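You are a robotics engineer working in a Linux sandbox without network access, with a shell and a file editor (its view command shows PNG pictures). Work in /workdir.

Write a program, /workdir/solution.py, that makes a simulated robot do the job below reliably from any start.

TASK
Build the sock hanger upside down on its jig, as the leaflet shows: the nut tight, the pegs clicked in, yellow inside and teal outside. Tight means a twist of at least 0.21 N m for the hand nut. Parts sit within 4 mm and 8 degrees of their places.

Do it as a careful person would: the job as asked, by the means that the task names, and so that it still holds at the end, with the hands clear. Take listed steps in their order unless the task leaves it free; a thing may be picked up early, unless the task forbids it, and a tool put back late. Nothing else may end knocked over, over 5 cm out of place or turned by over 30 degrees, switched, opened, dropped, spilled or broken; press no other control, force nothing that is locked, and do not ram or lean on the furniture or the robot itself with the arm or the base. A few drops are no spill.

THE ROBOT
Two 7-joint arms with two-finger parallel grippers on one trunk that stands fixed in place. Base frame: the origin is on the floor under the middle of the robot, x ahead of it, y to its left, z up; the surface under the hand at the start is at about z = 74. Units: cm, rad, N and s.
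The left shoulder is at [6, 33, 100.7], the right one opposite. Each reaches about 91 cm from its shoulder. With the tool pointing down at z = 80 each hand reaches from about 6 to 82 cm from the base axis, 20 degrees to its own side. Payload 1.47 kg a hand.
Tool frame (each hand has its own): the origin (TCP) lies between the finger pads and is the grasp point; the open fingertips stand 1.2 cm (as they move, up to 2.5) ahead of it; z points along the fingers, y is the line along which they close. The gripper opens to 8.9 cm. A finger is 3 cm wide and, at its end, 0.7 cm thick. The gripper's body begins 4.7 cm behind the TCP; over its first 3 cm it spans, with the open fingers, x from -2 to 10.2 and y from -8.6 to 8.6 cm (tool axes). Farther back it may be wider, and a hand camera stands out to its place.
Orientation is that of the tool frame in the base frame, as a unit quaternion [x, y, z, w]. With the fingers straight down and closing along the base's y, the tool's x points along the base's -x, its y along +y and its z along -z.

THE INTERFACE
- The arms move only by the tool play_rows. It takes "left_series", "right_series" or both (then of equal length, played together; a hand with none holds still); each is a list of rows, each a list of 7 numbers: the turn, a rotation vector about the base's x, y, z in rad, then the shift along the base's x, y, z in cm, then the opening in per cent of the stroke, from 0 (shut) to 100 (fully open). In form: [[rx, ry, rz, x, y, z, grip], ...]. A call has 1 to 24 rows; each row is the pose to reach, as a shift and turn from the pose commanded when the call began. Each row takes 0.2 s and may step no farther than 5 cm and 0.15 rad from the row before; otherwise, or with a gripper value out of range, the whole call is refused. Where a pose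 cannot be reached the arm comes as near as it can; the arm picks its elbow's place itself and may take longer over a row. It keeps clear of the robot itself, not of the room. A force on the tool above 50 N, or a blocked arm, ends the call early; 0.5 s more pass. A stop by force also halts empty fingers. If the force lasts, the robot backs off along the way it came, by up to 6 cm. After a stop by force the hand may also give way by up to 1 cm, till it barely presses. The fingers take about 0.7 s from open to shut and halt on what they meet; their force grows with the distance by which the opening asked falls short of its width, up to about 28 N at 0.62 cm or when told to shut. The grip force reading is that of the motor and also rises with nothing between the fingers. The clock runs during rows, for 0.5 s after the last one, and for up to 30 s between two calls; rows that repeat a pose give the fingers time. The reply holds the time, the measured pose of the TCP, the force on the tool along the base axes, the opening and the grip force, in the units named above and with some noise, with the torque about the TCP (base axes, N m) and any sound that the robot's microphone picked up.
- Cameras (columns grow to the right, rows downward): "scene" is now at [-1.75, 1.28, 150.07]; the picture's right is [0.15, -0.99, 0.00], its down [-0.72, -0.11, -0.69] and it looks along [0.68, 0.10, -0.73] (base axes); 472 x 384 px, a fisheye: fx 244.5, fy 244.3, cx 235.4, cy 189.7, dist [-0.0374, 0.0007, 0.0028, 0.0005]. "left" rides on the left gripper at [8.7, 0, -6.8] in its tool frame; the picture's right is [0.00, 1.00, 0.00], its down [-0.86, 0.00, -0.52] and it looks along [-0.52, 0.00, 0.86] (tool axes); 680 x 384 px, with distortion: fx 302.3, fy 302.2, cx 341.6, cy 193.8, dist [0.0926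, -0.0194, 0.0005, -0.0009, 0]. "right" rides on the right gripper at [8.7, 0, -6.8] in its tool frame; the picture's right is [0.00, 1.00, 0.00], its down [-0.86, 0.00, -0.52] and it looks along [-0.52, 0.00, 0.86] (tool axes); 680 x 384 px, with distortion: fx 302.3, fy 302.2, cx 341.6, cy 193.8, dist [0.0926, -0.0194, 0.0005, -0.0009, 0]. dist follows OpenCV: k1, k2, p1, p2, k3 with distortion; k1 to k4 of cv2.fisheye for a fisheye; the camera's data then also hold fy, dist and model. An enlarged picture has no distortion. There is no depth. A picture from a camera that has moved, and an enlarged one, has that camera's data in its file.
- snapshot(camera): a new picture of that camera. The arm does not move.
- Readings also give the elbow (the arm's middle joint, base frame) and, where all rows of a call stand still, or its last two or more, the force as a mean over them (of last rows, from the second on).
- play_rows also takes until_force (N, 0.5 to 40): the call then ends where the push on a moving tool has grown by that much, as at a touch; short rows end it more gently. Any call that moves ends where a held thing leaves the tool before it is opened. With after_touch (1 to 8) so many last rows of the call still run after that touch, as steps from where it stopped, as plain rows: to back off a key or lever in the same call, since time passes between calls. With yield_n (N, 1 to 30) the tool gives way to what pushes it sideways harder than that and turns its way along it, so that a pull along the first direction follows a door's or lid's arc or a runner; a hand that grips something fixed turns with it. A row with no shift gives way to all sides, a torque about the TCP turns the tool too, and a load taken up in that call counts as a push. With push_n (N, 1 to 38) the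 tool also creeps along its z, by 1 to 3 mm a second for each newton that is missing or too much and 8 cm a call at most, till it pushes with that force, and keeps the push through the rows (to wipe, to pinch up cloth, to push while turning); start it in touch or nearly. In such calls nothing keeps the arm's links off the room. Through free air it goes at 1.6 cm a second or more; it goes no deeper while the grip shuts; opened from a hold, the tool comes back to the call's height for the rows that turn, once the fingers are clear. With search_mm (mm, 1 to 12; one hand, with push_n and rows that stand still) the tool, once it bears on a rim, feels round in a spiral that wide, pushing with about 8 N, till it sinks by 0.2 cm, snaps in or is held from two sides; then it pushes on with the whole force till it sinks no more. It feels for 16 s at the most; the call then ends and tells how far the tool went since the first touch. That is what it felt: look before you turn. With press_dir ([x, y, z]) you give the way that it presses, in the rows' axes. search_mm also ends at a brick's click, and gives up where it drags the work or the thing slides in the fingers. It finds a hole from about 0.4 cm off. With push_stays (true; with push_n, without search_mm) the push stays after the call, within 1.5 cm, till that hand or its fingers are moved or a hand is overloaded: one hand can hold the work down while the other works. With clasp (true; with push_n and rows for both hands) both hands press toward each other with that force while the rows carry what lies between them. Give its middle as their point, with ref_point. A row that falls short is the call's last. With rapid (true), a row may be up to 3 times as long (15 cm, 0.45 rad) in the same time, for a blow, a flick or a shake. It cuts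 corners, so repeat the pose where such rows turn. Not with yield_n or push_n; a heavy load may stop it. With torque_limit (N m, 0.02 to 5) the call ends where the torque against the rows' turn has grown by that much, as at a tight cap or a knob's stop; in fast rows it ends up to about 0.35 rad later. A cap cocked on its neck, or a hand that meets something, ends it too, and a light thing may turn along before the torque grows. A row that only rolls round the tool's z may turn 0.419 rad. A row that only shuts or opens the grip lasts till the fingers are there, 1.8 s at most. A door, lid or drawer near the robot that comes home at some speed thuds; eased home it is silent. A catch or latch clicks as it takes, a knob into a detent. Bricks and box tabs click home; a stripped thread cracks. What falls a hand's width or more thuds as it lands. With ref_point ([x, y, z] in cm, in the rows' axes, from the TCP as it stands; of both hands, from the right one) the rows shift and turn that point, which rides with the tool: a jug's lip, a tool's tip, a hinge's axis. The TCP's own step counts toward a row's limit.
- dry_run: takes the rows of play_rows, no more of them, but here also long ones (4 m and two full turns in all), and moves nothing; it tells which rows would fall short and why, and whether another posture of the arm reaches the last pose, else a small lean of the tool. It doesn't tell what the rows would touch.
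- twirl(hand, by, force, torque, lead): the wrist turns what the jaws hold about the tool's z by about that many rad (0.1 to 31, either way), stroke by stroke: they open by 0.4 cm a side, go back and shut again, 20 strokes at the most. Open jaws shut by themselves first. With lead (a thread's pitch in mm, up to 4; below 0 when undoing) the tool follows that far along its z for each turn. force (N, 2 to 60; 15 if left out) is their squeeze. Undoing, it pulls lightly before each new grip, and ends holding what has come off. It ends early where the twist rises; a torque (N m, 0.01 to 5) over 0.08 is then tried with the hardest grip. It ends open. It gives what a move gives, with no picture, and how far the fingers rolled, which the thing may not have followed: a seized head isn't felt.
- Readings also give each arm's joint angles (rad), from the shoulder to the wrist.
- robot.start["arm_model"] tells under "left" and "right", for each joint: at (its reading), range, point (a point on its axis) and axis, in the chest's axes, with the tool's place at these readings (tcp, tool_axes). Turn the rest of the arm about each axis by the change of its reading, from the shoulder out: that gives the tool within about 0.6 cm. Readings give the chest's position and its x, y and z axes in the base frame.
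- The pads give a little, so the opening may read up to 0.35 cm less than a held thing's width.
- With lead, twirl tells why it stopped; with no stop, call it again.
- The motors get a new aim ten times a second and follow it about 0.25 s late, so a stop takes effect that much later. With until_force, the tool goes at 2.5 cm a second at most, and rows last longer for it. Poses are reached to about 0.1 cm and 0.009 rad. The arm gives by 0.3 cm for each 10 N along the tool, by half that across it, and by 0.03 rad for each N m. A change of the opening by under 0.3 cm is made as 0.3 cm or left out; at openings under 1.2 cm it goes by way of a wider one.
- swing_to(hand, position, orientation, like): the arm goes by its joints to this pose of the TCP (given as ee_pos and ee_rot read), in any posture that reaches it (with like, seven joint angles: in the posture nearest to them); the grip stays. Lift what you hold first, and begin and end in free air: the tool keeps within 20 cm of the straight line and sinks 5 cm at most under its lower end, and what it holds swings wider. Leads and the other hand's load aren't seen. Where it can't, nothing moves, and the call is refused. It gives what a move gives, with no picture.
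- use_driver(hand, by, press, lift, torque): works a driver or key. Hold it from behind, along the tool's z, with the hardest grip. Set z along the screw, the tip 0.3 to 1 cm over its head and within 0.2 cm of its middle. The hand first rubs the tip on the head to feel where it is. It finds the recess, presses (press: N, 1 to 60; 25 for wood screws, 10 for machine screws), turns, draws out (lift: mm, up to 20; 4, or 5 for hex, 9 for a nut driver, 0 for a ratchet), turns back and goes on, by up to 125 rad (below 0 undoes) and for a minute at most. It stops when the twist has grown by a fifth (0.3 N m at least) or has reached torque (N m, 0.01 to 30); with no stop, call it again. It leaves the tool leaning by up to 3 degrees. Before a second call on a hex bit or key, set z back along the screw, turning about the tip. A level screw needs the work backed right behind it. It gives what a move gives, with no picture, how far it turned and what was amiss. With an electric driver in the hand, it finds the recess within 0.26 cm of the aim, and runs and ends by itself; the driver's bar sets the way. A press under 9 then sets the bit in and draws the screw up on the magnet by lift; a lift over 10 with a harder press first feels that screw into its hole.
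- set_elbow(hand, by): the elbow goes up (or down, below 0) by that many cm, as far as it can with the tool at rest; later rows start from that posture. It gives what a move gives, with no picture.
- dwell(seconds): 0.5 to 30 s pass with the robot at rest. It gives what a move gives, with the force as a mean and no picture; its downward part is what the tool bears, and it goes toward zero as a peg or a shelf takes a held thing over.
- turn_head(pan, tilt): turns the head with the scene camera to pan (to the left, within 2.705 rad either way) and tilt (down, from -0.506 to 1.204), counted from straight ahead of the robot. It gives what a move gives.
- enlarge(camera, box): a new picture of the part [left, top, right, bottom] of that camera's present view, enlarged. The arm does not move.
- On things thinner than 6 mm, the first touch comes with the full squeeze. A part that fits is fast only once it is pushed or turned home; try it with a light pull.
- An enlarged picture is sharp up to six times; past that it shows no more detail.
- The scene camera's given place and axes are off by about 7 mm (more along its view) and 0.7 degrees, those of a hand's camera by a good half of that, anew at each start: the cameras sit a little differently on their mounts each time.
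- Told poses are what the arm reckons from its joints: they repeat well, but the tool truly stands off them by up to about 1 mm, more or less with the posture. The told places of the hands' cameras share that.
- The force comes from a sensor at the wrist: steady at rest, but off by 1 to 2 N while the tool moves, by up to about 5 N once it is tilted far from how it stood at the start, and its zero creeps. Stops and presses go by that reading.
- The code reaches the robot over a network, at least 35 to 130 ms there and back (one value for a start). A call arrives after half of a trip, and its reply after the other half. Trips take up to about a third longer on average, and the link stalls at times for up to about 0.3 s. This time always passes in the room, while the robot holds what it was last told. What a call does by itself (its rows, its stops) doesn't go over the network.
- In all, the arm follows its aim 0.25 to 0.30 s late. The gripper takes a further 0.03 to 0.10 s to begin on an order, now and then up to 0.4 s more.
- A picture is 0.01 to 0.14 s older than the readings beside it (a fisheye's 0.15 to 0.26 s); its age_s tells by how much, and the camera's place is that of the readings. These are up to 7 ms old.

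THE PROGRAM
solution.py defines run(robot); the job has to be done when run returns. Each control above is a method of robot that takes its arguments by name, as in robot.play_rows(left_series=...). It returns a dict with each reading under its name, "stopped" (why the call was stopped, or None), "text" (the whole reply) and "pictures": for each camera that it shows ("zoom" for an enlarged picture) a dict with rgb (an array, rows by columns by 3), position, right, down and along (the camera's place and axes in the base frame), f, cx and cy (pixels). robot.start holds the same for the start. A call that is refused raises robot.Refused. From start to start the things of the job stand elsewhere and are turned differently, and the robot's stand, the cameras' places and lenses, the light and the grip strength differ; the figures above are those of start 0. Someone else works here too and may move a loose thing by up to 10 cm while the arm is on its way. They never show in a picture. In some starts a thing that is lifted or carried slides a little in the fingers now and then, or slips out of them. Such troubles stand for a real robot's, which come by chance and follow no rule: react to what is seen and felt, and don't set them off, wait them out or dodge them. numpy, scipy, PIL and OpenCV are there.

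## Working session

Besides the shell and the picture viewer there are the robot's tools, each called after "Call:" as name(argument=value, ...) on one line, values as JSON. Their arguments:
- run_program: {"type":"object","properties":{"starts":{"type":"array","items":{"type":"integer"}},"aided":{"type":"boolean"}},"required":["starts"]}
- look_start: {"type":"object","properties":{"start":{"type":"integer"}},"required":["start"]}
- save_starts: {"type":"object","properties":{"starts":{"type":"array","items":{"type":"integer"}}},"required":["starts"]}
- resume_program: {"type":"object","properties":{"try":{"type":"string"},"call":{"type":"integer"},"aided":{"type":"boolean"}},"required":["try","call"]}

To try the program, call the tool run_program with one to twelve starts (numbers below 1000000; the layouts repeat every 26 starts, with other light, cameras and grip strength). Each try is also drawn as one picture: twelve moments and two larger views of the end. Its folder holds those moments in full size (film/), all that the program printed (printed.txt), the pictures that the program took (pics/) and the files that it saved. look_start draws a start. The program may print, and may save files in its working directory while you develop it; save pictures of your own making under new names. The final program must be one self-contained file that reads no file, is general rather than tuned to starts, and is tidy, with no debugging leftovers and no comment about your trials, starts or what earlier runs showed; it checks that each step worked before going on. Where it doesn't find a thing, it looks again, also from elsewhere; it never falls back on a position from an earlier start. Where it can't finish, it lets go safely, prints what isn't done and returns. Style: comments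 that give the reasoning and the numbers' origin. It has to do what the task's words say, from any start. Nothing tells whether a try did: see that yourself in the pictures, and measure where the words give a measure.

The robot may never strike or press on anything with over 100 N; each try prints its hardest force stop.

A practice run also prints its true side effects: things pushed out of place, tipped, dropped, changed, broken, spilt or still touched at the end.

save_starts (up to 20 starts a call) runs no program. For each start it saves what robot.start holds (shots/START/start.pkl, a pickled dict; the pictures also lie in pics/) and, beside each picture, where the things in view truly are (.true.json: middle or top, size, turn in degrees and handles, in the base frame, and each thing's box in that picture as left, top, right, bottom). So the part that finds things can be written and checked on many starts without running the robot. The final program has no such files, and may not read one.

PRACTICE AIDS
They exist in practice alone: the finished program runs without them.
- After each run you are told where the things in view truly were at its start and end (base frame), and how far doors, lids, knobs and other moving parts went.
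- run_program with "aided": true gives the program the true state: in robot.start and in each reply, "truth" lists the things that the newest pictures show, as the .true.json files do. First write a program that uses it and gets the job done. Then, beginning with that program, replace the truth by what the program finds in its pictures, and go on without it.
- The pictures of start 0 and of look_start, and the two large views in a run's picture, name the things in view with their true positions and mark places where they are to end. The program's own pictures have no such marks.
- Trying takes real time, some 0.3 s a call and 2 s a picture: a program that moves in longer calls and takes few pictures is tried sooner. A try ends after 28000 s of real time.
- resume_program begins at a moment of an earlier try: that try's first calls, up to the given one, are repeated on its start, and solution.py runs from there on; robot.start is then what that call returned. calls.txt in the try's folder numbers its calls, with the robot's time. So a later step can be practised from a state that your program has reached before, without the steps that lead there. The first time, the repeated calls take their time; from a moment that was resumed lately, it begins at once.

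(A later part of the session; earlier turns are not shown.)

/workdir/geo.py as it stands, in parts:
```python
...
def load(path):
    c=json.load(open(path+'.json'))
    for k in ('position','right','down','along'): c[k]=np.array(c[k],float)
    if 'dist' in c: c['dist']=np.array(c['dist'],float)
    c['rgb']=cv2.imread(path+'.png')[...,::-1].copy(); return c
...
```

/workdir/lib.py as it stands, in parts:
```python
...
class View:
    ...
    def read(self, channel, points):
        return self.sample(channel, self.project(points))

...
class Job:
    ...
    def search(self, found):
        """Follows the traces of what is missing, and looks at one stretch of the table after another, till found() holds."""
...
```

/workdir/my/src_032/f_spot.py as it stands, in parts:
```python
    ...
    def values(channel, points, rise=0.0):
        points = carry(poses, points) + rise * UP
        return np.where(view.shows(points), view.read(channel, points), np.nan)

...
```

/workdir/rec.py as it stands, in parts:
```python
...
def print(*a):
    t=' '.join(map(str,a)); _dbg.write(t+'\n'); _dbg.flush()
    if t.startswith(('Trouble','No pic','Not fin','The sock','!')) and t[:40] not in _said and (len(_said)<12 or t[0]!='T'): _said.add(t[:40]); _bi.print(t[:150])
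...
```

```bash
cd /workdir; cat > my/ps.py <<'E'
import sys,re,glob,numpy as np
rows=[]
for f in sorted(sum([glob.glob(f'runs/{p}*/dbg.txt') for p in sys.argv[1:]],[])):
    txt=open(f).read()
    for blk in re.split(r'\n(?=pick )',txt):
        if not re.match(r'pick (yellow|teal)',blk) or 'seat None' in blk.split('\n')[0] or ' 78.35]' not in blk.split('\n')[0] or ' down ' not in blk: continue
        h=re.search(r' hold \[(.*?)\] \[(.*?)\]',blk); h2=re.search(r' hold2 \[(.*?)\]',blk.split(' down')[0]); d=float(re.search(r' down (\S+)',blk)[1])
        P=[(float(m[1]),float(m[2].split()[2]),m[3]) for m in re.finditer(r'  push (\S+) \[(.*?)\] \[.*?\] (\S*)',blk)]
        click=next((k for k,p in enumerate(P) if 'snap' in p[2]),None)
        H=np.array(h[1].split(),float); T=np.array(h[2].split(),float)
        rows.append((f[5:17],blk.split()[3][0],float(re.search(r'lean (\S+)',blk)[1]),H[0],H[2],T[1],float(h2[1].split()[0]) if h2 else np.nan,d,[(a,round(b)) for a,b,c in P[:click if click is not None else 4]][:6],' search' in blk,click))
print(len(rows),'searched',sum(r[9] for r in rows),'noclick',sum(r[10] is None for r in rows))
print('down hist',np.unique(np.round(np.array([r[7] for r in rows])*20)/20,return_counts=True))
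for c,n in((3,'dx'),(4,'dz'),(5,'tilt'),(6,'dx2')): print(n,np.nanpercentile([r[c] for r in rows],[1,10,50,90,99]).round(3))
for r in rows:
    if r[9] or r[7]>0.56 or r[10] is None or np.isnan(r[6]): print(*r)
E
python3 my/ps.py 034 033 | cut -c1-170
```

```text
206 searched 22 noclick 2
down hist (array([0.45, 0.5 , 0.55, 0.6 , 0.65, 0.7 , 0.75, 0.8 , 0.85, 0.9 , 0.95,
       1.05]), array([ 3, 12, 16, 28, 40, 41, 35, 19,  5,  3,  3,  1]))
dx [-0.22  -0.17  -0.06   0.02   0.119]
dz [-0.14  -0.05   0.04   0.11   0.208]
tilt [-0.043 -0.027 -0.017  0.01   0.054]
dx2 [-0.23 -0.16 -0.08  0.    0.09]
033_start130 r 0.0 -0.17 -0.13 0.029 -0.09 0.65 [(0.55, 8), (0.43, 12), (0.38, 16), (0.35, 16), (0.34, 17), (0.25, 21)] False 6
033_start130 r 0.0 -0.2 -0.16 0.054 nan 0.93 [(0.77, 7), (0.65, 12), (0.6, 16), (0.58, 17), (0.5, 22)] False 5
033_start130 r 0.0 0.09 0.22 -0.038 nan 0.79 [(0.65, 10), (0.45, 14), (0.43, 16), (0.42, 16), (0.4, 17)] False 5
033_start130 r 0.0 -0.08 0.04 -0.021 -0.1 0.72 [(0.72, 10), (0.71, 15), (0.71, 16), (0.71, 17), (0.28, 2)] True 5
033_start130 r 0.0 -0.05 0.07 -0.025 -0.09 0.69 [(0.59, 8), (0.4, 11), (0.32, 15), (0.28, 17)] False 4
033_start130 r 0.15 -0.03 0.02 -0.022 -0.07 0.59 [(0.47, 7), (0.36, 10), (0.26, 14), (0.22, 16)] False 4
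033_start130 r 0.0 0.02 0.11 -0.027 -0.01 0.65 [(0.54, 7), (0.48, 12), (0.41, 14), (0.4, 16), (0.37, 17), (0.29, 21)] False 6
033_start130 r 0.0 0.1 0.14 -0.022 0.09 0.84 [(0.72, 9), (0.54, 15), (0.5, 18), (0.43, 23)] False 4
033_start130 r 0.0 -0.02 0.07 -0.017 -0.02 0.71 [(0.63, 9), (0.53, 12), (0.44, 16), (0.41, 18)] False 4
033_start130 r 0.0 -0.04 0.05 -0.026 -0.08 0.77 [(0.73, 7), (0.58, 11), (0.52, 15), (0.51, 16), (0.47, 17)] False 5
033_start131 r 0.0 -0.03 0.09 -0.019 -0.04 0.74 [(0.65, 9), (0.53, 14), (0.5, 16), (0.46, 19), (0.39, 25)] False 5
033_start131 r 0.0 -0.12 -0.05 -0.025 -0.2 0.61 [(0.39, 10), (0.28, 17)] False 2
033_start131 r 0.0 -0.22 -0.13 0.047 -0.06 0.61 [(0.49, 10), (0.32, 14), (0.3, 18), (0.2, 24)] False 4
033_start131 r 0.0 -0.02 0.09 -0.025 -0.04 0.58 [(0.39, 8), (0.26, 12)] False 2
033_start131 r 0.0 -0.13 0.02 0.015 -0.09 0.65 [(0.55, 8), (0.43, 13), (0.35, 16), (0.34, 17)] False 4
033_start133 r 0.0 -0.15 0.0 0.005 -0.14 0.72 [(0.55, 8), (0.4, 14), (0.36, 17)] False 3
033_start133 r 0.15 -0.09 0.14 -0.011 -0.06 0.61 [(0.47, 7), (0.33, 14), (0.28, 16), (0.03, 12)] False 4
033_start133 r 0.0 -0.08 -0.03 0.019 -0.04 0.74 [(0.62, 9), (0.45, 14), (0.43, 16), (0.41, 17), (0.36, 21)] False 5
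033_start133 r 0.3 -0.08 0.04 -0.02 -0.11 0.61 [(0.4, 10), (0.26, 17)] False 2
033_start137 r 0.3 0.01 0.07 -0.014 0.01 0.68 [(0.6, 5), (0.55, 10), (0.45, 13), (0.4, 15), (0.37, 16), (0.35, 17)] False 6
033_start137 r 0.15 -0.17 -0.03 0.01 -0.16 0.73 [(0.62, 7), (0.51, 10), (0.4, 14), (0.36, 16)] False 4
033_start137 r 0.0 -0.1 0.02 -0.024 -0.13 0.58 [(0.5, 8), (0.45, 12), (0.34, 14), (0.32, 15), (0.29, 17), (0.24, 22)] False 6
033_start137 r 0.0 -0.04 0.03 -0.02 -0.04 0.73 [(0.5, 7), (0.33, 10)] False 2
033_start137 r 0.45 0.09 0.06 0.033 0.12 0.94 [(0.95, 7), (0.95, 11), (0.95, 14), (0.95, 17), (0.95, 9), (0.94, 7)] True 13
033_start137 r 0.3 -0.08 0.07 -0.015 -0.07 0.78 [(0.78, 8), (0.78, 12), (0.78, 15), (0.76, 17), (0.76, 9), (0.77, 6)] True 13
033_start137 r 0.0 -0.03 0.06 -0.022 -0.06 0.65 [(0.57, 8), (0.5, 13), (0.4, 14), (0.38, 17), (0.33, 21)] False 5
033_start137 r 0.0 -0.08 -0.05 0.007 -0.08 0.79 [(0.78, 12), (0.78, 16), (0.78, 18), (0.78, 7), (0.77, 5), (0.3, 16)] True 7
033_start139 l 0.0 -0.06 0.05 -0.032 -0.16 0.65 [(0.48, 7), (0.36, 12)] False 2
033_start139 l 0.0 -0.2 -0.08 0.021 -0.15 0.8 [(0.65, 8), (0.6, 14), (0.51, 16), (0.5, 17), (0.45, 22)] False 5
033_start139 l 0.15 -0.01 0.04 -0.024 -0.06 0.76 [(0.51, 8), (0.47, 13), (0.36, 15), (0.35, 15), (0.33, 18), (0.26, 24)] False 6
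033_start139 l 0.15 0.09 0.1 -0.029 0.03 0.82 [(0.67, 9), (0.52, 14), (0.47, 19), (0.42, 24)] False 4
033_start139 l 0.0 0.02 0.07 -0.031 -0.02 0.6 [(0.43, 8), (0.31, 13)] False 2
033_start139 l 0.0 -0.02 0.07 -0.026 -0.05 0.69 [(0.42, 8), (0.24, 12)] False 2
033_start139 l 0.0 -0.15 0.07 -0.03 -0.2 0.73 [(0.6, 8), (0.48, 13), (0.43, 17), (0.32, 22)] False 4
033_start139 l 0.0 -0.14 0.04 -0.025 -0.18 0.59 [(0.53, 8), (0.36, 12), (0.31, 15), (0.29, 16), (0.06, 16)] False 5
033_start139 l 0.0 -0.0 0.06 -0.033 -0.08 0.61 [(0.43, 8), (0.34, 12)] False 2
033_start140 r 0.0 -0.23 -0.14 0.057 nan 0.7 [(0.65, 7), (0.5, 11), (0.41, 15)] False 3
033_start140 r 0.0 -0.18 -0.08 0.04 -0.01 0.64 [(0.53, 7), (0.42, 12)] False 2
033_start140 r 0.0 0.05 0.14 -0.019 0.06 0.78 [(0.7, 9), (0.56, 15), (0.52, 17), (0.43, 22)] False 4
033_start140 r 0.0 -0.03 0.13 -0.026 -0.03 0.68 [(0.62, 8), (0.45, 12), (0.39, 15)] False 3
033_start140 r 0.0 -0.06 0.1 -0.022 -0.07 0.72 [(0.63, 7), (0.48, 12), (0.43, 15), (0.39, 16), (0.38, 17)] False 5
033_start140 r 0.15 -0.06 0.04 -0.028 -0.12 0.69 [(0.57, 7), (0.45, 10), (0.4, 13), (0.35, 16), (0.32, 17)] False 5
033_start140 r 0.0 0.01 0.09 -0.025 -0.01 0.75 [(0.59, 6), (0.44, 10), (0.39, 15), (0.37, 17), (0.28, 21)] False 5
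033_start140 r 0.0 -0.04 0.06 -0.021 -0.06 0.6 [(0.57, 7), (0.41, 12), (0.36, 14), (0.33, 16), (0.31, 17)] False 5
033_start140 r 0.0 -0.03 0.16 -0.021 0.01 0.62 [(0.5, 8), (0.34, 13), (0.1, 12)] False 3
033_start140 r 0.0 -0.0 0.08 -0.025 -0.03 0.69 [(0.49, 8), (0.35, 14)] False 2
033_start141 r 0.0 -0.19 0.04 -0.001 -0.15 0.62 [(0.53, 8), (0.38, 13), (0.33, 15), (0.31, 17)] False 4
033_start141 r 0.0 -0.04 -0.03 -0.017 -0.1 0.69 [(0.46, 7), (0.28, 12), (0.19, 17)] False 3
033_start141 r 0.0 -0.06 0.09 -0.019 -0.06 0.84 [(0.74, 8), (0.66, 13), (0.54, 14), (0.53, 17), (0.48, 22)] False 5
033_start141 r 0.0 -0.13 0.06 -0.014 -0.13 0.72 [(0.6, 7), (0.57, 12), (0.45, 14), (0.42, 16), (0.41, 16), (0.4, 18)] False 7
033_start141 r 0.3 -0.06 -0.08 -0.011 -0.17 0.72 [(0.62, 6), (0.54, 11), (0.45, 13), (0.44, 16), (0.41, 17), (0.36, 21)] False 7
033_start141 r 0.0 -0.07 -0.04 -0.009 -0.12 0.76 [(0.57, 6), (0.42, 11), (0.36, 15), (0.3, 16)] False 4
033_start141 r 0.0 -0.11 -0.01 -0.002 -0.11 0.58 [(0.48, 7), (0.33, 11), (0.3, 15), (0.28, 17), (0.21, 21)] False 5
033_start141 r 0.0 -0.06 0.04 -0.017 -0.07 0.73 [(0.75, 12), (0.75, 16), (0.75, 18), (0.52, 5), (0.25, 16), (0.2, 18)] True 6
033_start141 r 0.0 -0.1 0.04 -0.01 -0.09 0.82 [(0.59, 7), (0.45, 12), (0.36, 16), (0.32, 18)] False 4
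033_start146 r 0.0 -0.08 0.06 -0.007 -0.04 0.73 [(0.64, 9), (0.51, 13), (0.47, 16), (0.44, 18), (0.4, 23)] False 5
033_start146 r 0.0 -0.08 0.01 -0.017 -0.12 0.74 [(0.53, 9), (0.39, 15), (0.33, 17), (0.24, 23)] False 4
033_start146 r 0.0 -0.2 -0.01 -0.011 -0.22 0.64 [(0.4, 6), (0.25, 12), (0.14, 17), (0.1, 21)] False 4
033_start146 r 0.0 -0.12 0.04 -0.008 -0.09 0.64 [(0.62, 10), (0.63, 15), (0.63, 17), (0.35, 6), (0.36, 5), (0.23, 16)] True 9
033_start146 r 0.0 -0.08 0.03 -0.031 -0.17 0.73 [(0.65, 8), (0.59, 12), (0.47, 16), (0.45, 17), (0.39, 21)] False 5
033_start146 r 0.0 -0.06 0.11 -0.019 -0.04 0.7 [(0.62, 7), (0.47, 12), (0.42, 15), (0.38, 17)] False 4
033_start146 r 0.0 -0.09 0.08 -0.028 -0.13 0.74 [(0.58, 9), (0.44, 14), (0.41, 16), (0.36, 18)] False 4
033_start147 r 0.3 -0.04 0.03 -0.012 -0.04 0.71 [(0.48, 5), (0.36, 9), (0.3, 12), (0.22, 14)] False 4
033_start147 r 0.15 -0.1 -0.07 0.008 -0.12 0.7 [(0.56, 6), (0.51, 11), (0.36, 14), (0.31, 17)] False 4
033_start147 r 0.0 -0.1 0.05 -0.011 -0.07 0.69 [(0.49, 6), (0.44, 11), (0.33, 14), (0.29, 17), (0.23, 20)] False 5
033_start147 r 0.0 -0.21 -0.1 0.02 -0.18 0.67 [(0.51, 8), (0.38, 13), (0.32, 15)] False 3
033_start151 r 0.15 -0.05 -0.01 0.014 -0.03 0.57 [(0.54, 6), (0.38, 10), (0.3, 14), (0.26, 15)] False 4
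033_start151 r 0.0 -0.15 0.08 -0.02 -0.14 0.77 [(0.54, 7), (0.41, 10), (0.36, 14), (0.34, 16), (0.31, 18)] False 5
033_start151 r 0.0 -0.14 0.06 -0.007 -0.09 0.76 [(0.54, 6), (0.49, 10), (0.39, 14), (0.35, 16), (0.33, 17), (0.26, 21)] False 6
033_start151 r 0.0 -0.06 0.03 -0.018 -0.07 0.66 [(0.58, 9), (0.43, 14), (0.42, 16), (0.4, 18), (0.31, 23)] False 5
033_start151 r 0.45 0.0 0.0 -0.0 0.0 0.64 [(0.6, 6), (0.47, 9), (0.37, 12)] False 3
033_start151 r 0.3 0.06 -0.12 -0.028 -0.05 0.78 [(0.59, 5), (0.39, 10)] False 2
033_start151 r 0.0 -0.03 0.02 -0.023 -0.07 0.67 [(0.5, 7), (0.42, 10)] False 2
033_start151 r 0.0 0.34 0.11 -0.043 0.19 0.64 [(0.5, 10), (0.37, 14), (0.33, 17), (0.24, 23)] False 4
033_start151 r 0.0 -0.2 0.01 -0.048 -0.33 0.63 [(0.63, 10), (0.64, 16), (0.62, 18), (0.62, 7), (0.62, 5), (0.1, 14)] True 7
033_start152 r 0.0 -0.14 0.08 -0.007 -0.1 0.65 [(0.53, 9), (0.38, 14), (0.29, 17)] False 3
033_start152 r 0.0 -0.12 0.08 -0.017 -0.12 0.64 [(0.51, 8), (0.42, 13), (0.33, 15), (0.31, 17), (0.26, 22)] False 5
033_start152 r 0.0 -0.02 0.1 -0.02 -0.03 0.69 [(0.49, 9), (0.39, 15)] False 2
033_start152 r 0.45 -0.01 -0.0 -0.017 -0.04 0.63 [(0.47, 9), (0.36, 14), (0.32, 17)] False 3
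033_start152 r 0.3 -0.04 0.06 -0.029 -0.1 0.77 [(0.65, 9), (0.49, 14), (0.46, 17), (0.38, 22)] False 4
034_start200 r 0.45 0.01 0.01 0.001 -0.0 0.61 [(0.55, 6), (0.43, 9), (0.33, 12)] False 3
034_start200 r 0.45 -0.07 -0.02 -0.024 -0.12 0.68 [(0.57, 7), (0.48, 10), (0.43, 14), (0.39, 16), (0.35, 17)] False 5
034_start200 r 0.0 0.01 0.1 -0.024 0.0 0.6 [(0.54, 6), (0.39, 10)] False 2
034_start200 r 0.0 -0.11 0.07 -0.024 -0.15 0.84 [(0.75, 8), (0.62, 13), (0.59, 16), (0.57, 16), (0.55, 18), (0.47, 23)] False 6
034_start200 r 0.0 -0.2 -0.05 0.002 -0.23 0.72 [(0.74, 10), (0.74, 15), (0.74, 17), (0.73, 7), (0.71, 5), (0.71, 15)] True 12
034_start200 r 0.75 -0.02 0.02 -0.024 -0.1 0.63 [(0.55, 5), (0.49, 9), (0.39, 12), (0.34, 14), (0.33, 15), (0.31, 16)] False 8
034_start200 r 0.6 -0.07 -0.03 0.01 -0.12 0.59 [(0.55, 5), (0.48, 10), (0.38, 12), (0.36, 15), (0.35, 16), (0.33, 16)] False 8
034_start200 r 0.6 -0.02 -0.04 -0.015 -0.06 0.79 [(0.79, 8), (0.79, 13), (0.79, 15), (0.79, 17), (0.8, 9), (0.81, 6)] True 12
034_start200 r 0.0 -0.09 0.04 -0.024 -0.13 0.63 [(0.53, 7), (0.38, 11), (0.3, 16), (0.29, 16), (0.27, 16), (0.25, 18)] False 6
034_start200 r 0.0 -0.02 0.07 -0.018 -0.03 0.78 [(0.61, 9), (0.47, 14), (0.42, 16), (0.37, 18)] False 4
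034_start200 r 0.0 -0.01 -0.06 -0.008 -0.08 0.65 [(0.65, 10), (0.65, 15), (0.65, 17), (0.67, 7), (0.4, 3), (0.18, 15)] True 7
034_start201 r 0.3 0.02 0.02 -0.026 -0.08 0.67 [(0.59, 6), (0.46, 10), (0.38, 13), (0.04, 13)] False 4
034_start201 r 0.0 -0.07 0.06 -0.02 -0.08 0.65 [(0.54, 8), (0.4, 12), (0.32, 14)] False 3
034_start201 r 0.0 -0.11 -0.03 -0.011 -0.17 0.77 [(0.67, 7), (0.55, 11), (0.52, 14), (0.5, 16), (0.45, 17), (0.4, 21)] False 6
034_start201 r 0.0 -0.12 -0.02 0.034 0.02 0.95 [(0.89, 8), (0.75, 12), (0.67, 16), (0.66, 17)] False 4
034_start201 r 0.0 -0.09 -0.02 -0.014 -0.12 0.74 [(0.74, 11), (0.74, 16), (0.54, 3), (0.27, 13), (0.25, 18)] True 5
034_start201 r 0.45 0.12 0.03 0.065 nan 1.03 [(1.03, 7), (1.03, 10), (1.02, 15), (1.02, 17), (1.02, 9), (1.03, 6)] True 22
034_start201 r 0.3 -0.07 0.12 -0.023 -0.07 0.67 [(0.61, 7), (0.52, 11), (0.42, 13), (0.39, 15), (0.37, 17), (0.31, 20)] False 6
034_start201 r 0.3 -0.09 0.08 -0.016 -0.09 0.57 [(0.46, 6), (0.32, 10), (0.21, 14)] False 3
034_start201 r 0.0 -0.13 0.06 -0.011 -0.09 0.64 [(0.56, 8), (0.44, 11), (0.31, 15)] False 3
034_start201 r 0.0 -0.02 0.1 -0.022 -0.02 0.85 [(0.64, 9), (0.49, 13), (0.46, 15), (0.43, 17), (0.35, 22)] False 5
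034_start202 r 0.45 0.02 -0.01 -0.019 -0.03 0.71 [(0.59, 6), (0.46, 9), (0.38, 13), (0.34, 14), (0.31, 16)] False 5
034_start202 r 0.45 0.07 0.05 -0.023 0.04 0.79 [(0.72, 7), (0.56, 10), (0.51, 14), (0.44, 16), (0.43, 17)] False 5
034_start202 r 0.45 -0.05 0.04 -0.022 -0.07 0.66 [(0.61, 6), (0.49, 9), (0.38, 13)] False 3
034_start202 r 0.15 -0.01 0.23 -0.048 nan 0.48 [(0.47, 9), (0.48, 14), (0.47, 17), (0.48, 22)] True None
034_start203 r 0.0 -0.09 0.06 -0.017 -0.1 0.69 [(0.62, 7), (0.48, 12), (0.44, 15), (0.41, 17), (0.33, 21)] False 5
034_start203 r 0.0 -0.07 0.03 -0.009 -0.06 0.77 [(0.49, 6), (0.34, 9), (0.23, 14)] False 3
034_start203 r 0.0 -0.07 0.07 -0.012 -0.06 0.88 [(0.76, 8), (0.69, 14), (0.6, 16), (0.57, 16), (0.58, 17), (0.49, 23)] False 6
034_start203 r 0.0 -0.21 -0.08 0.006 -0.23 0.68 [(0.69, 10), (0.69, 15), (0.69, 17), (0.69, 8)] True None
034_start204 r 0.0 -0.11 0.11 -0.006 0.01 0.73 [(0.6, 9), (0.47, 14), (0.42, 18), (0.35, 23)] False 4
034_start204 r 0.0 -0.17 -0.01 -0.009 -0.19 0.67 [(0.42, 7), (0.28, 11), (0.2, 15), (0.15, 17)] False 4
034_start204 r 0.0 -0.06 0.03 -0.013 -0.06 0.6 [(0.4, 10), (0.29, 16)] False 2
034_start204 r 0.15 -0.1 -0.06 -0.021 -0.18 0.77 [(0.4, 8), (0.22, 14)] False 2
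034_start204 r 0.3 -0.13 0.11 -0.01 -0.11 0.64 [(0.48, 8), (0.36, 12), (0.29, 16)] False 3
034_start204 r 0.0 -0.03 0.1 -0.023 -0.04 0.83 [(0.65, 9), (0.55, 16), (0.55, 16), (0.54, 16), (0.51, 19), (0.38, 24)] False 6
034_start204 r 0.0 -0.05 -0.02 -0.021 -0.11 0.61 [(0.48, 8), (0.34, 13), (0.32, 16), (0.29, 17), (0.21, 23)] False 5
034_start204 r 0.0 -0.05 0.04 -0.018 -0.07 0.64 [(0.49, 9), (0.38, 13), (0.15, 12)] False 3
034_start204 r 0.0 -0.03 -0.04 -0.017 -0.09 0.65 [(0.64, 14), (0.63, 17), (0.54, 3), (0.17, 17)] True 4
034_start205 r 0.3 -0.0 0.08 -0.02 -0.02 0.6 [(0.58, 6), (0.52, 10), (0.41, 13), (0.36, 16), (0.36, 16), (0.32, 17)] False 7
034_start205 r 0.0 -0.16 0.15 -0.016 -0.12 0.73 [(0.6, 6), (0.49, 11), (0.36, 14), (0.36, 16), (0.35, 17), (0.3, 21)] False 7
034_start205 r 0.0 -0.01 0.17 -0.028 -0.02 0.82 [(0.73, 7), (0.64, 12), (0.53, 14), (0.52, 16), (0.45, 21), (0.4, 25)] False 6
034_start205 r 0.0 0.01 0.12 -0.019 0.03 0.81 [(0.71, 8), (0.56, 12), (0.5, 16), (0.5, 16), (0.49, 16), (0.48, 16)] False 7
034_start205 l 0.15 -0.02 0.0 -0.004 -0.03 0.69 [(0.53, 8), (0.47, 14), (0.38, 17), (0.29, 22)] False 4
034_start205 l 0.0 0.04 0.04 -0.025 -0.0 0.81 [(0.62, 6), (0.44, 10), (0.18, 12)] False 3
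034_start205 l 0.0 -0.07 -0.02 -0.011 -0.1 0.65 [(0.64, 14), (0.64, 17), (0.57, 2), (0.16, 17)] True 4
034_start205 l 0.0 0.0 0.04 -0.021 -0.03 0.65 [(0.52, 7), (0.39, 12)] False 2
034_start205 l 0.0 0.02 0.04 -0.02 -0.0 0.59 [(0.42, 9), (0.18, 12)] False 2
034_start206 r 0.3 -0.08 0.06 -0.02 -0.11 0.59 [(0.56, 6), (0.46, 10), (0.35, 13), (0.34, 16), (0.33, 17), (0.28, 20)] False 7
034_start206 r 0.15 -0.0 0.01 -0.015 -0.04 0.71 [(0.59, 7), (0.54, 11), (0.41, 14), (0.39, 17), (0.34, 20), (0.27, 25)] False 6
034_start206 r 0.15 -0.04 0.03 -0.016 -0.05 0.6 [(0.56, 7), (0.42, 11), (0.34, 14), (0.3, 16), (0.29, 16), (0.26, 17)] False 6
034_start206 r 0.0 -0.13 0.01 -0.007 -0.14 0.65 [(0.51, 8), (0.38, 11), (0.34, 16), (0.3, 17)] False 4
034_start206 r 0.0 -0.08 0.04 -0.019 -0.1 0.75 [(0.6, 9), (0.43, 12), (0.38, 16), (0.36, 17)] False 4
034_start206 r 0.45 0.03 -0.05 -0.029 -0.04 0.67 [(0.62, 7), (0.55, 10), (0.44, 14), (0.43, 15), (0.4, 16), (0.36, 18)] False 7
034_start206 r 0.0 -0.0 -0.04 -0.022 -0.07 0.62 [(0.46, 6), (0.32, 11), (0.27, 15), (0.24, 16), (0.22, 16), (0.19, 19)] False 6
034_start206 r 0.0 0.0 0.06 -0.018 -0.02 0.68 [(0.57, 7), (0.53, 12), (0.41, 15), (0.38, 18), (0.32, 22), (0.27, 26)] False 6
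034_start206 r 0.0 -0.0 -0.01 -0.017 -0.04 0.64 [(0.52, 10), (0.37, 14), (0.33, 17), (0.25, 22)] False 4
034_start207 r 0.0 -0.08 0.05 -0.017 -0.09 0.73 [(0.48, 8), (0.3, 13), (0.24, 16)] False 3
034_start207 r 0.0 -0.18 -0.03 -0.002 -0.2 0.71 [(0.59, 8), (0.46, 13), (0.42, 17), (0.32, 23)] False 4
034_start207 r 0.0 -0.12 0.06 -0.008 -0.08 0.68 [(0.46, 7), (0.41, 13), (0.3, 16), (0.3, 16), (0.28, 16), (0.25, 19)] False 7
034_start207 r 0.0 -0.07 0.01 -0.025 -0.13 0.69 [(0.39, 7), (0.25, 12)] False 2
034_start207 r 0.0 0.03 0.07 -0.022 0.0 0.79 [(0.65, 8), (0.53, 13), (0.51, 16), (0.5, 16), (0.49, 17), (0.38, 24)] False 6
034_start207 r 0.0 -0.06 0.06 -0.015 -0.07 0.65 [(0.57, 7), (0.43, 12), (0.37, 15), (0.36, 16), (0.34, 17)] False 5
034_start207 r 0.15 -0.01 0.07 -0.015 0.01 0.8 [(0.62, 6), (0.47, 10), (0.38, 13), (0.33, 16), (0.32, 16)] False 5
034_start207 r 0.0 -0.1 -0.01 -0.022 -0.14 0.68 [(0.61, 7), (0.51, 12), (0.41, 15), (0.39, 17), (0.31, 20), (0.26, 25)] False 6
034_start207 r 0.0 -0.08 0.03 -0.012 -0.07 0.63 [(0.51, 8), (0.35, 12), (0.29, 16), (0.27, 17)] False 4
034_start207 r 0.0 -0.07 0.12 -0.013 -0.04 0.62 [(0.46, 9), (0.31, 15), (0.29, 17), (0.21, 24)] False 4
034_start207 r 0.0 -0.06 0.14 -0.026 -0.06 0.72 [(0.59, 9), (0.46, 14), (0.41, 16), (0.38, 17)] False 4
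034_start207 r 0.0 -0.05 0.08 -0.022 -0.07 0.69 [(0.54, 10), (0.39, 16), (0.38, 17)] False 3
034_start208 r 0.0 -0.17 -0.09 0.017 -0.16 0.78 [(0.63, 6), (0.56, 12), (0.45, 14), (0.4, 17), (0.32, 21)] False 5
034_start208 r 0.0 -0.12 -0.08 0.025 -0.08 0.68 [(0.55, 8), (0.41, 12), (0.37, 15), (0.33, 17)] False 4
034_start208 r 0.0 -0.09 0.0 -0.013 -0.11 0.73 [(0.73, 12), (0.73, 16), (0.73, 19), (0.53, 1), (0.26, 16), (0.23, 18)] True 6
034_start208 r 0.0 -0.18 -0.03 0.011 -0.16 0.9 [(0.68, 5), (0.46, 12), (0.41, 15), (0.38, 16)] False 4
034_start208 r 0.0 -0.07 0.06 -0.018 -0.07 0.71 [(0.62, 8), (0.52, 14), (0.45, 16), (0.47, 16), (0.44, 17), (0.37, 22)] False 6
034_start208 r 0.3 -0.07 0.01 -0.009 -0.08 0.79 [(0.56, 6), (0.49, 10), (0.39, 13), (0.35, 16), (0.34, 16), (0.33, 17)] False 7
034_start208 r 0.0 -0.06 0.03 -0.022 -0.09 0.69 [(0.57, 7), (0.42, 11), (0.4, 15), (0.35, 17)] False 4
034_start208 r 0.0 -0.03 0.06 -0.012 -0.03 0.72 [(0.71, 13), (0.71, 18), (0.59, 0), (0.57, 2)] True 4
034_start208 r 0.0 -0.08 0.16 -0.022 -0.06 0.74 [(0.64, 7), (0.53, 11), (0.5, 14), (0.45, 17), (0.4, 21)] False 5
034_start208 r 0.0 -0.01 0.12 -0.025 -0.02 0.72 [(0.51, 8), (0.47, 13), (0.36, 14), (0.32, 18), (0.24, 23)] False 5
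034_start208 r 0.0 -0.07 0.01 -0.026 -0.12 0.73 [(0.52, 8), (0.43, 13), (0.4, 16), (0.39, 17), (0.3, 22)] False 5
034_start209 r 0.0 -0.06 0.01 -0.017 -0.09 0.61 [(0.49, 9), (0.38, 13), (0.28, 17)] False 3
034_start209 r 0.0 -0.04 0.04 -0.025 -0.1 0.74 [(0.57, 10), (0.48, 16), (0.46, 17)] False 3
034_start209 r 0.0 -0.18 0.03 -0.012 -0.21 0.65 [(0.37, 8)] False 1
034_start209 r 0.0 -0.12 0.05 -0.007 -0.12 0.71 [(0.61, 8), (0.47, 13), (0.45, 16), (0.42, 18), (0.38, 22)] False 5
034_start209 r 0.0 -0.14 0.02 -0.007 -0.14 0.72 [(0.68, 10), (0.67, 16), (0.67, 18), (0.46, 4), (0.15, 15)] True 5
034_start209 r 0.0 -0.06 0.01 -0.015 -0.08 0.67 [(0.67, 15), (0.66, 19), (0.6, 0), (0.56, 3), (0.15, 18)] True 5
034_start209 r 0.0 -0.06 0.02 -0.013 -0.07 0.75 [(0.6, 9), (0.44, 14), (0.41, 16), (0.37, 18)] False 4
034_start209 r 0.0 -0.03 -0.03 -0.011 -0.07 0.7 [(0.69, 13), (0.69, 16), (0.69, 18), (0.7, 6), (0.68, 6), (0.63, 2)] True 8
034_start209 r 0.0 -0.03 0.04 -0.024 -0.07 0.73 [(0.64, 8), (0.5, 13), (0.49, 16), (0.47, 17), (0.4, 21)] False 5
034_start211 r 0.0 -0.17 -0.07 0.023 -0.12 0.76 [(0.79, 13), (0.79, 19), (0.76, 3), (0.34, 17), (0.28, 24), (0.14, 30)] True 6
034_start211 r 0.0 -0.14 -0.12 0.026 -0.1 0.61 [(0.43, 8), (0.32, 14), (0.29, 15)] False 3
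034_start211 r 0.0 0.02 0.21 -0.031 nan 0.55 [(0.39, 7), (0.26, 12)] False 2
034_start211 r 0.15 -0.08 0.09 -0.016 -0.08 0.81 [(0.55, 9), (0.41, 14), (0.4, 16), (0.39, 16), (0.37, 18), (0.29, 24)] False 6
034_start211 r 0.3 0.01 0.16 -0.043 -0.09 0.88 [(0.73, 12), (0.57, 17), (0.47, 24)] False 3
034_start211 r 0.45 -0.06 0.06 -0.024 -0.09 0.66 [(0.45, 8), (0.34, 14)] False 2
034_start211 r 0.0 -0.11 0.09 -0.019 -0.11 0.73 [(0.66, 8), (0.58, 13), (0.47, 15), (0.46, 17), (0.38, 22)] False 5
034_start211 r 0.0 -0.05 0.14 -0.027 -0.06 0.74 [(0.64, 9), (0.52, 13), (0.48, 16), (0.48, 17), (0.41, 23)] False 5
034_start211 r 0.0 0.01 0.11 -0.021 0.01 0.65 [(0.49, 7), (0.39, 11)] False 2
034_start211 r 0.15 0.02 0.03 -0.022 -0.01 0.75 [(0.61, 11), (0.47, 16), (0.46, 17), (0.36, 23)] False 4
034_start211 r 0.0 0.0 -0.01 -0.04 -0.13 0.58 [(0.47, 10), (0.35, 14), (0.31, 17), (0.24, 22)] False 4
```

```bash
cd /workdir; cat > my/pb.py <<'E'
import sys,glob,pickle,numpy as np
from scipy.spatial.transform import Rotation as R
out=[]
for run in sorted(sum([glob.glob(f'runs/{p}*') for p in sys.argv[1:]],[])):
    L=pickle.load(open(run+'/log.pkl','rb')); rows=[]
    for i,(n,k,r) in enumerate(L[:-3]):
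        if n!='play_rows' or k.get('until_force')!=3: continue
        side='left' if 'left_series' in k else 'right'
        if not 1.0<r[side+'_grip_width']<1.35: continue
        # state just before the touch
        r0=L[i-1][2]; 
        if side+'_ee_pos' not in r0: continue
        p=np.array(r0[side+'_ee_pos']); M=R.from_quat(r0[side+'_ee_rot']).as_matrix()
        T=[t for t in r0.get('truth',[]) if 'swivel' in t['name'] and 86.9<t['centre'][2]<87.9 and np.linalg.norm(t['centre']-p)<5]
        if not T: continue
        t=T[0]; s=5.8 if 'yellow' in t['name'] else 11.8
        S=[np.array(a['centre'][:2])+(s-6.2)*np.array([np.cos(np.radians(a['yaw'])),np.sin(np.radians(a['yaw']))]) for a in r0['truth'] if 'arm' in a['name']]
        if not S: continue
        d=min((np.array(t['centre'][:2])-x for x in S),key=np.linalg.norm)
        if np.linalg.norm(d)>0.8: continue
        x=M[:2,0]/np.linalg.norm(M[:2,0]); y=M[:2,1]
        srch=next((j for j in range(i,min(i+9,len(L))) if L[j][1].get('search_mm')),None)
        went=None
        if srch: w=np.array(L[srch][2][side+'_ee_pos'][:2])-p[:2]; went=(round(w@x,2),round(w@y,2))
        rows.append((run[-3:],i,side,s,d@x,d@y,t['tilt'],went))
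    a=np.array([r[4:6] for r in rows]); print(run[-3:],len(rows),a.mean(0).round(2),a.std(0).round(2),[(r[1],round(r[4],2),round(r[5],2),r[7]) for r in rows if r[7]]) if rows else 0
    out+=rows; del L
a=np.array([r[4:7] for r in out]); print(len(a),a.mean(0).round(3),a.std(0).round(3))
pickle.dump(out,open('my/pb.pkl','wb'))
E
python3 my/pb.py 034 | sed 's/np.float64//g' | cut -c1-220
```

```text
200 9 [ 0.09 -0.03] [0.13 0.1 ] [(369, (0.26), (-0.03), ((0.34), (0.06)))]
201 11 [ 0.02 -0.01] [0.08 0.05] [(351, (0.05), (0.03), ((-0.05), (0.23)))]
202 4 [ 0.08 -0.08] [0.11 0.1 ] []
203 5 [ 0.09 -0.02] [0.13 0.04] [(314, (0.26), (-0.04), ((-0.03), (-0.23)))]
204 10 [0.08 0.  ] [0.06 0.08] []
205 8 [ 0.04 -0.02] [0.1  0.08] []
206 8 [ 0.1  -0.05] [0.09 0.06] []
207 8 [ 0.11 -0.  ] [0.08 0.07] []
208 8 [ 0.08 -0.  ] [0.07 0.07] [(253, (0.05), (0.03), ((-0.24), (0.33))), (397, (0.09), (0.03), ((-0.1), (0.24)))]
209 8 [ 0.1  -0.06] [0.11 0.05] [(311, (0.36), (-0.14), ((-0.37), (0.39))), (359, (0.13), (-0.02), ((-0.18), (-0.24)))]
211 9 [ 0.1 -0. ] [0.09 0.06] [(229, (0.12), (-0.07), ((0.43), (-0.35)))]
88 [ 0.08  -0.022  0.5  ] [0.101 0.074 0.657]
```

```bash
cd /workdir; python3 my/pb.py 034 033 | tail -1; cat > my/pb2.py <<'E'
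import re,glob,pickle,numpy as np
out=pickle.load(open('my/pb.pkl','rb')); D=[]
for f in sorted(glob.glob('runs/03[34]*/dbg.txt')):
    run=f.split('/')[1][-3:]; blks=re.split(r'\n(?=@ )',open(f).read())[1:]; calls=[int(b.split()[1]) for b in blks]+[1e9]
    for b,lo,hi in zip(blks,calls,calls[1:]):
        m=[r for r in out if r[0]==run and lo<=r[1]<hi]; b=b.split(' down')[0]
        if not m or ' 78.35]' not in b or b.count(' hold [')!=1 or 'hold2' not in b: continue
        h=re.search(r' hold \[(.*?)\] \[(.*?)\]',b); h2=re.search(r' hold2 \[(.*?)\] \[(.*?)\]',b)
        H,T,H2,T2=(np.array(x.split(),float) for x in (h[1],h[2],h2[1],h2[2]))
        D.append((m[0][4],m[0][5],H[0],H[2],T[1],H2[0],H2[2],T2[1],float(re.search(r'lean (\S+)',b)[1]),m[0][3]>6,int(run)))
D=np.array(D); print(len(D)); names='offx offy dx dz tilt dx2 dz2 tilt2 lean teal'.split()
print(dict(zip(names,D.mean(0).round(3).tolist()))); print(dict(zip(names,D.std(0).round(3).tolist())))
for cols in ([5],[2,3,4],[5,3],[5,8,9],[5,3,4,8,9]):
    A=np.c_[D[:,cols],np.ones(len(D))]; w=np.linalg.lstsq(A,D[:,0],rcond=None)[0]; print([names[c] for c in cols],w.round(2),'res %.3f'%(D[:,0]-A@w).std())
E
python3 my/pb2.py
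```

```text
168 [ 0.08  -0.019  0.5  ] [0.104 0.067 0.748]
154
{'offx': 0.08, 'offy': -0.019, 'dx': -0.072, 'dz': 0.032, 'tilt': -0.013, 'dx2': -0.084, 'dz2': 0.006, 'tilt2': -0.003, 'lean': 0.086, 'teal': 0.273}
{'offx': 0.098, 'offy': 0.067, 'dx': 0.079, 'dz': 0.063, 'tilt': 0.016, 'dx2': 0.07, 'dz2': 0.006, 'tilt2': 0.002, 'lean': 0.156, 'teal': 0.445}
['dx2'] [-0.54  0.03] res 0.090
['dx', 'dz', 'tilt'] [-0.4  -0.29  0.35  0.07] res 0.086
['dx2', 'dz'] [-0.41 -0.36  0.06] res 0.088
['dx2', 'lean', 'teal'] [-0.55  0.01 -0.    0.03] res 0.090
['dx2', 'dz', 'tilt', 'lean', 'teal'] [-0.51 -0.04  1.89  0.02  0.02  0.06] res 0.085
```

```bash
cd /workdir; cat > my/ps2.py <<'E'
import sys,re,glob,numpy as np
S={}; sink=[]
for f in sorted(glob.glob('runs/02[5-9]*/dbg.txt')+glob.glob('runs/03*/dbg.txt')):
    for blk in re.split(r'\n(?=pick )',open(f).read()):
        if not re.match(r'pick (yellow|teal)',blk) or ' down ' not in blk: continue
        P=[(float(m[1]),float(m[2].split()[2]),m[3]) for m in re.finditer(r'  push (\S+) \[(.*?)\] \[.*?\] (\S*)',blk)]
        click=next((k for k,p in enumerate(P) if 'snap' in p[2]),None); d=float(re.search(r' down (\S+)',blk)[1])
        if click:
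            S.setdefault(f[5:17],[]).append(P[click-1][1])
            if ' search' not in blk and f[5:8]>='032':
                a=[p for p in P[:click] if p[1]<19.5]
                if a: sink.append((round(d-a[-1][0],2),d,a[-1][1],round(d-next((p for p in a if p[1]>11),a[-1])[0],2),click))
print(len(S),sorted(round(max(v)) for v in S.values()))
sink.sort(); print(len(sink),sink[:10],sink[-3:]); print(sorted(s[3] for s in sink)[:12])
E
python3 my/ps2.py
cat > my/ps3.py <<'E'
import sys,glob,pickle,numpy as np
from scipy.spatial.transform import Rotation as R
for run in sorted(glob.glob('runs/034*')+glob.glob('runs/033*')):
    L=pickle.load(open(run+'/log.pkl','rb')); ref={}; out=[]
    for i,(n,k,r) in enumerate(L):
        if n!='play_rows': continue
        s='left' if 'left_series' in k else 'right'; w=r[s+'_grip_width']
        if k[s+'_series'][-1][6]>0 or w<0.9: ref.pop(s,None); continue
        p=np.array(r[s+'_ee_pos']); M=R.from_quat(r[s+'_ee_rot']).as_matrix()
        T=[t for t in r.get('truth',[]) if np.linalg.norm(t['centre']-p)<(6 if 'swivel' in t['name'] else 9)]
        if s not in ref:
            if T and p[2]<85: t=min(T,key=lambda t:np.linalg.norm(t['centre']-p-2*M[:,2])); ref[s]=(t['name'],(t['centre']-p)@M)
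            else: ref[s]=None
        elif ref[s] and k.get('until_force')==8 and p[2]>86:
            c=[(t['centre']-p)@M-ref[s][1] for t in T if t['name']==ref[s][0]]
            if c:
                d=min(c,key=np.linalg.norm); tt=[t['tilt'] for t in T if t['name']==ref[s][0]]
                if np.linalg.norm(d)>0.3: out.append((i,ref[s][0][:6],d.round(1).tolist(),max(tt)))
            ref[s]=None
    print(run[5:],out[:6]); del L
E
python3 my/ps3.py | cut -c1-230
```

```text
35 [17, 20, 21, 22, 22, 22, 22, 22, 22, 22, 22, 23, 23, 23, 23, 23, 24, 24, 24, 24, 24, 24, 24, 24, 24, 25, 25, 25, 25, 25, 25, 26, 26, 27, 30]
200 [(0.16, 0.51, 8.4, 0.16, 1), (0.21, 0.44, 10.6, 0.21, 2), (0.21, 0.6, 10.2, 0.21, 2), (0.22, 0.64, 11.5, 0.22, 2), (0.22, 0.67, 7.5, 0.22, 1), (0.25, 0.67, 10.1, 0.25, 2), (0.26, 0.5, 12.3, 0.26, 3), (0.26, 0.52, 11.5, 0.26, 2), (0.26, 0.59, 16.5, 0.21, 8), (0.26, 0.59, 16.8, 0.24, 7)] [(0.58, 0.61, 12.5, 0.28, 4), (0.63, 0.67, 12.7, 0.29, 4), (0.63, 0.81, 11.7, 0.63, 3)]
[0.13, 0.14, 0.14, 0.14, 0.15, 0.15, 0.15, 0.15, 0.15, 0.15, 0.15, 0.16]
033_start130 []
033_start131 [(161, 'hanger', [-0.0, -0.1, 1.4], 90)]
033_start133 [(147, 'hanger', [-0.1, 0.1, 0.5], 151)]
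033_start137 []
033_start139 [(180, 'hanger', [-0.1, 0.0, 1.4], 90), (278, 'hanger', [5.2, -4.5, 0.2], 29)]
033_start140 []
033_start141 []
033_start146 []
033_start147 [(197, 'lockin', [-0.2, -0.0, 0.3], 2)]
033_start151 [(71, 'hanger', [-0.2, 0.4, 0.0], 1), (196, 'hanger', [0.1, -0.4, 0.1], 1), (380, 'yellow', [-0.1, -0.3, 0.0], 0), (486, 'yellow', [-0.0, -0.3, 0.3], 0), (1274, 'yellow', [-0.0, 0.3, -0.2], 1)]
033_start152 []
033_start155 []
034_start200 []
034_start201 [(24, 'hanger', [-0.1, -0.1, 0.3], 2), (326, 'yellow', [0.1, 0.0, 0.3], 0), (380, 'teal s', [-0.1, 0.0, 0.3], 0)]
034_start202 []
034_start203 []
034_start204 []
034_start205 [(379, 'teal s', [0.3, -0.1, -0.0], 0)]
034_start206 []
034_start207 []
034_start208 []
034_start209 []
034_start210 []
034_start211 []
```

```bash
cd /workdir; cat > solution.py <<'E'
import numpy as np
def run(robot):
    def show(r,tag):
        print(tag,r['right_ee_pos'],r['right_contact_force'],r['right_ft_torque'],[(t['centre'],t['yaw'],t.get('tilt')) for t in r.get('truth',[]) if 'nut' in t['name'] or 'disc' in t['name']],(r['stopped'] or '')[:20],r.get('heard') or '')
    show(robot.start,'start')
    for k in range(12):
        r=robot.play_rows(right_series=[[0,0,0,0,0,-0.12,0]])
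        show(r,k)
        if r['right_contact_force'][2]>4 or r['right_contact_force'][2]<-1.5: break
E
cat runs/034_start210/calls.txt | sed -n 160,167p | cut -c1-160
```

```text
160 283.6 s play_rows
161 285.6 s play_rows
162 285.7 s snapshot
163 287.0 s play_rows
164 288.5 s play_rows
165 289.9 s play_rows
166 290.9 s play_rows
167 291.0 s snapshot
```

Call:
resume_program(try="034_start210", call=163, aided=true)

```text
start 210: the program ran to its end; ended at 295 s after 9 calls; force stops 0; side effects: sd nut is still touched; picture: runs/035_start210/film.png
truly, at the start (base frame, cm): hanger arm middle [44.6, 34.1, 74.7], turned 81.0 degrees; hanger arm middle [58.9, 34.8, 74.7], turned 84.0 degrees; hanger arm middle [59.1, 20.9, 74.7], turned 176.0 degrees; hanger arm middle [46.4, 17.9, 74.7], turned -88.0 degrees; hanger arm middle [64.9, 34.2, 74.7], turned 98.0 degrees; hanger arm middle [75.5, 28.9, 74.7], turned 96.0 degrees; locking disc middle [79.8, -31.7, 74.8], turned 163.0 degrees; hand nut middle [69.0, -40.2, 74.7], turned -50.0 degrees; yellow swivel peg middle [55.1, -13.6, 78.3], turned -84.0 degrees; yellow swivel peg middle [55.6, -18.0, 78.3], turned -84.0 degrees; yellow swivel peg middle [56.1, -22.5, 78.3], turned -84.0 degrees; yellow swivel peg middle [59.3, -13.1, 78.3], turned -84.0 degrees; yellow swivel peg middle [59.8, -17.6, 78.3], turned -84.0 degrees; yellow swivel peg middle [60.2, -22.1, 78.3], turned -84.0 degrees; teal swivel peg middle [63.4, -12.7, 78.3], turned -84.0 degrees; teal swivel peg middle [63.9, -17.1, 78.3], turned -84.0 degrees
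truly, at the end (base frame, cm): hanger arm middle [60.9, 12.9, 82.4], turned 90.0 degrees; hanger arm middle [68.6, 8.5, 82.4], turned 30.0 degrees; hanger arm middle [53.3, 8.4, 82.4], turned 150.0 degrees; hanger arm middle [53.3, -0.5, 82.4], turned -150.0 degrees; hanger arm middle [61.0, -4.9, 82.4], turned -90.0 degrees; hanger arm middle [68.7, -0.3, 82.4], turned -29.0 degrees; locking disc middle [60.9, 4.0, 83.9], turned -167.0 degrees; hand nut middle [60.9, 4.0, 86.6], turned -16.0 degrees; yellow swivel peg middle [55.1, -13.6, 78.3], turned -84.0 degrees; yellow swivel peg middle [55.6, -18.0, 78.3], turned -84.0 degrees; yellow swivel peg middle [56.1, -22.5, 78.3], turned -84.0 degrees; yellow swivel peg middle [59.3, -13.1, 78.3], turned -84.0 degrees; yellow swivel peg middle [59.8, -17.6, 78.3], turned -84.0 degrees; yellow swivel peg middle [60.2, -22.1, 78.3], turned -84.0 degrees; teal swivel peg middle [63.4, -12.7, 78.3], turned -84.0 degrees; teal swivel peg middle [63.9, -17.1, 78.3], turned -84.0 degrees
start [60.92, 4.0, 89.57] [0.1, 0.2, -0.3] [-0.03, 0.0, -0.01] [([61.0, 4.0, 83.9], -166.0, 0), ([60.9, 4.1, 87.4], -16.0, 0)]  
0 [60.91, 3.99, 89.47] [0.1, 0.1, -0.6] [-0.01, 0.0, -0.01] [([61.0, 4.0, 83.9], -166.0, 0), ([60.9, 4.0, 87.3], -16.0, 0)]  
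1 [60.92, 4.0, 89.36] [-0.1, 0.1, -0.7] [-0.01, -0.02, -0.01] [([61.0, 4.0, 83.9], -166.0, 0), ([60.9, 4.0, 87.2], -16.0, 0)]  
2 [60.91, 3.99, 89.24] [0.0, 0.1, -0.5] [-0.01, -0.01, 0.0] [([61.0, 4.0, 83.9], -166.0, 0), ([60.9, 4.0, 87.1], -16.0, 0)]  
3 [60.9, 3.99, 89.13] [0.1, 0.1, -0.4] [0.0, 0.0, 0.0] [([61.0, 4.0, 83.9], -166.0, 0), ([60.9, 4.0, 87.0], -16.0, 0)]  
4 [60.9, 3.98, 88.98] [0.0, -0.2, -0.5] [0.03, -0.01, -0.01] [([61.0, 4.0, 83.9], -166.0, 0), ([60.9, 4.0, 86.8], -16.0, 0)]  
5 [60.9, 3.96, 88.76] [-0.1, 0.0, 0.7] [-0.17, 0.06, 0.0] [([60.9, 4.0, 83.9], -167.0, 0), ([60.9, 4.0, 86.6], -16.0, 0)]  
6 [60.9, 3.95, 88.75] [0.0, 0.3, -0.2] [-0.08, 0.0, 0.0] [([60.9, 4.0, 83.9], -167.0, 0), ([60.9, 4.0, 86.6], -16.0, 0)]  
7 [60.9, 3.95, 88.75] [0.2, 0.5, 1.4] [-0.11, 0.03, 0.0] [([60.9, 4.0, 83.9], -167.0, 0), ([60.9, 4.0, 86.6], -16.0, 0)]  
8 [60.9, 3.96, 88.75] [-0.9, -0.3, 4.5] [-0.16, 0.08, 0.0] [([60.9, 4.0, 83.9], -167.0, 0), ([60.9, 4.0, 86.6], -16.0, 0)]
```

```bash
cd /workdir; python3 - <<'E'
import pickle
L=pickle.load(open('runs/034_start210/log.pkl','rb'))
k=L[164][1]
open('solution.py','w').write('''import numpy as np
def run(robot):
    def show(r,tag):
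        print(tag,r['right_ee_pos'],r['right_contact_force'],r['right_ft_torque'],[(t['centre'],t['yaw'],t.get('tilt')) for t in r.get('truth',[]) if 'nut' in t['name'] or 'disc' in t['name']],(r['stopped'] or '')[:20],r.get('heard') or '')
    show(robot.play_rows(**%r),0)
    show(robot.dwell(seconds=1),1)
'''%k)
print(k['right_series'][-1])
E
```

```text
[-0.003322950081394835, 0.003146911407206461, 0.0029814900999637454, -0.04302932553061822, 0.022029950438509083, -2.2915530453569914, 0.0]
```

Call:
resume_program(try="034_start210", call=163, aided=true)

```text
start 210: the program ran to its end; ended at 290 s after 2 calls; force stops 0; side effects: sd hub was pushed out of place; sd nut is still touched; picture: runs/036_start210/film.png
truly, at the start (base frame, cm): hanger arm middle [44.6, 34.1, 74.7], turned 81.0 degrees; hanger arm middle [58.9, 34.8, 74.7], turned 84.0 degrees; hanger arm middle [59.1, 20.9, 74.7], turned 176.0 degrees; hanger arm middle [46.4, 17.9, 74.7], turned -88.0 degrees; hanger arm middle [64.9, 34.2, 74.7], turned 98.0 degrees; hanger arm middle [75.5, 28.9, 74.7], turned 96.0 degrees; locking disc middle [79.8, -31.7, 74.8], turned 163.0 degrees; hand nut middle [69.0, -40.2, 74.7], turned -50.0 degrees; yellow swivel peg middle [55.1, -13.6, 78.3], turned -84.0 degrees; yellow swivel peg middle [55.6, -18.0, 78.3], turned -84.0 degrees; yellow swivel peg middle [56.1, -22.5, 78.3], turned -84.0 degrees; yellow swivel peg middle [59.3, -13.1, 78.3], turned -84.0 degrees; yellow swivel peg middle [59.8, -17.6, 78.3], turned -84.0 degrees; yellow swivel peg middle [60.2, -22.1, 78.3], turned -84.0 degrees; teal swivel peg middle [63.4, -12.7, 78.3], turned -84.0 degrees; teal swivel peg middle [63.9, -17.1, 78.3],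 turned -84.0 degrees
truly, at the end (base frame, cm): hanger arm middle [62.4, 12.7, 83.4], turned 86.0 degrees; hanger arm middle [69.8, 7.4, 82.9], turned 23.0 degrees; hanger arm middle [54.5, 8.8, 83.8], turned 146.0 degrees; hanger arm middle [53.8, 0.0, 83.7], turned -155.0 degrees; hanger arm middle [60.9, -5.0, 83.2], turned -97.0 degrees; hanger arm middle [70.1, 0.9, 83.3], turned -13.0 degrees; locking disc middle [62.3, 3.7, 86.2], turned -173.0 degrees; hand nut middle [62.6, 3.7, 87.9], turned -19.0 degrees; yellow swivel peg middle [55.1, -13.6, 78.3], turned -84.0 degrees; yellow swivel peg middle [59.3, -13.1, 78.3], turned -84.0 degrees; yellow swivel peg middle [59.8, -17.6, 78.3], turned -84.0 degrees; hanger hub middle [61.4, 3.9, 82.1], turned -94.0 degrees; peg holder middle [61.8, -17.4, 74.8], turned -84.0 degrees; leaflet middle [92.9, 8.8, 87.3], turned -94.0 degrees
0 [60.76, 4.11, 89.05] [-3.3, -0.3, 1.2] [-0.03, 0.07, -0.04] [([62.3, 3.8, 86.2], -173.0, 9), ([62.5, 3.7, 87.9], -19.0, 11)] stopped in row 4 (ri 
1 [60.81, 4.09, 89.08] [-2.8, 0.2, 1.1] [-0.01, 0.06, -0.02] [([62.3, 3.7, 86.2], -173.0, 10), ([62.6, 3.7, 87.9], -19.0, 11)]
```

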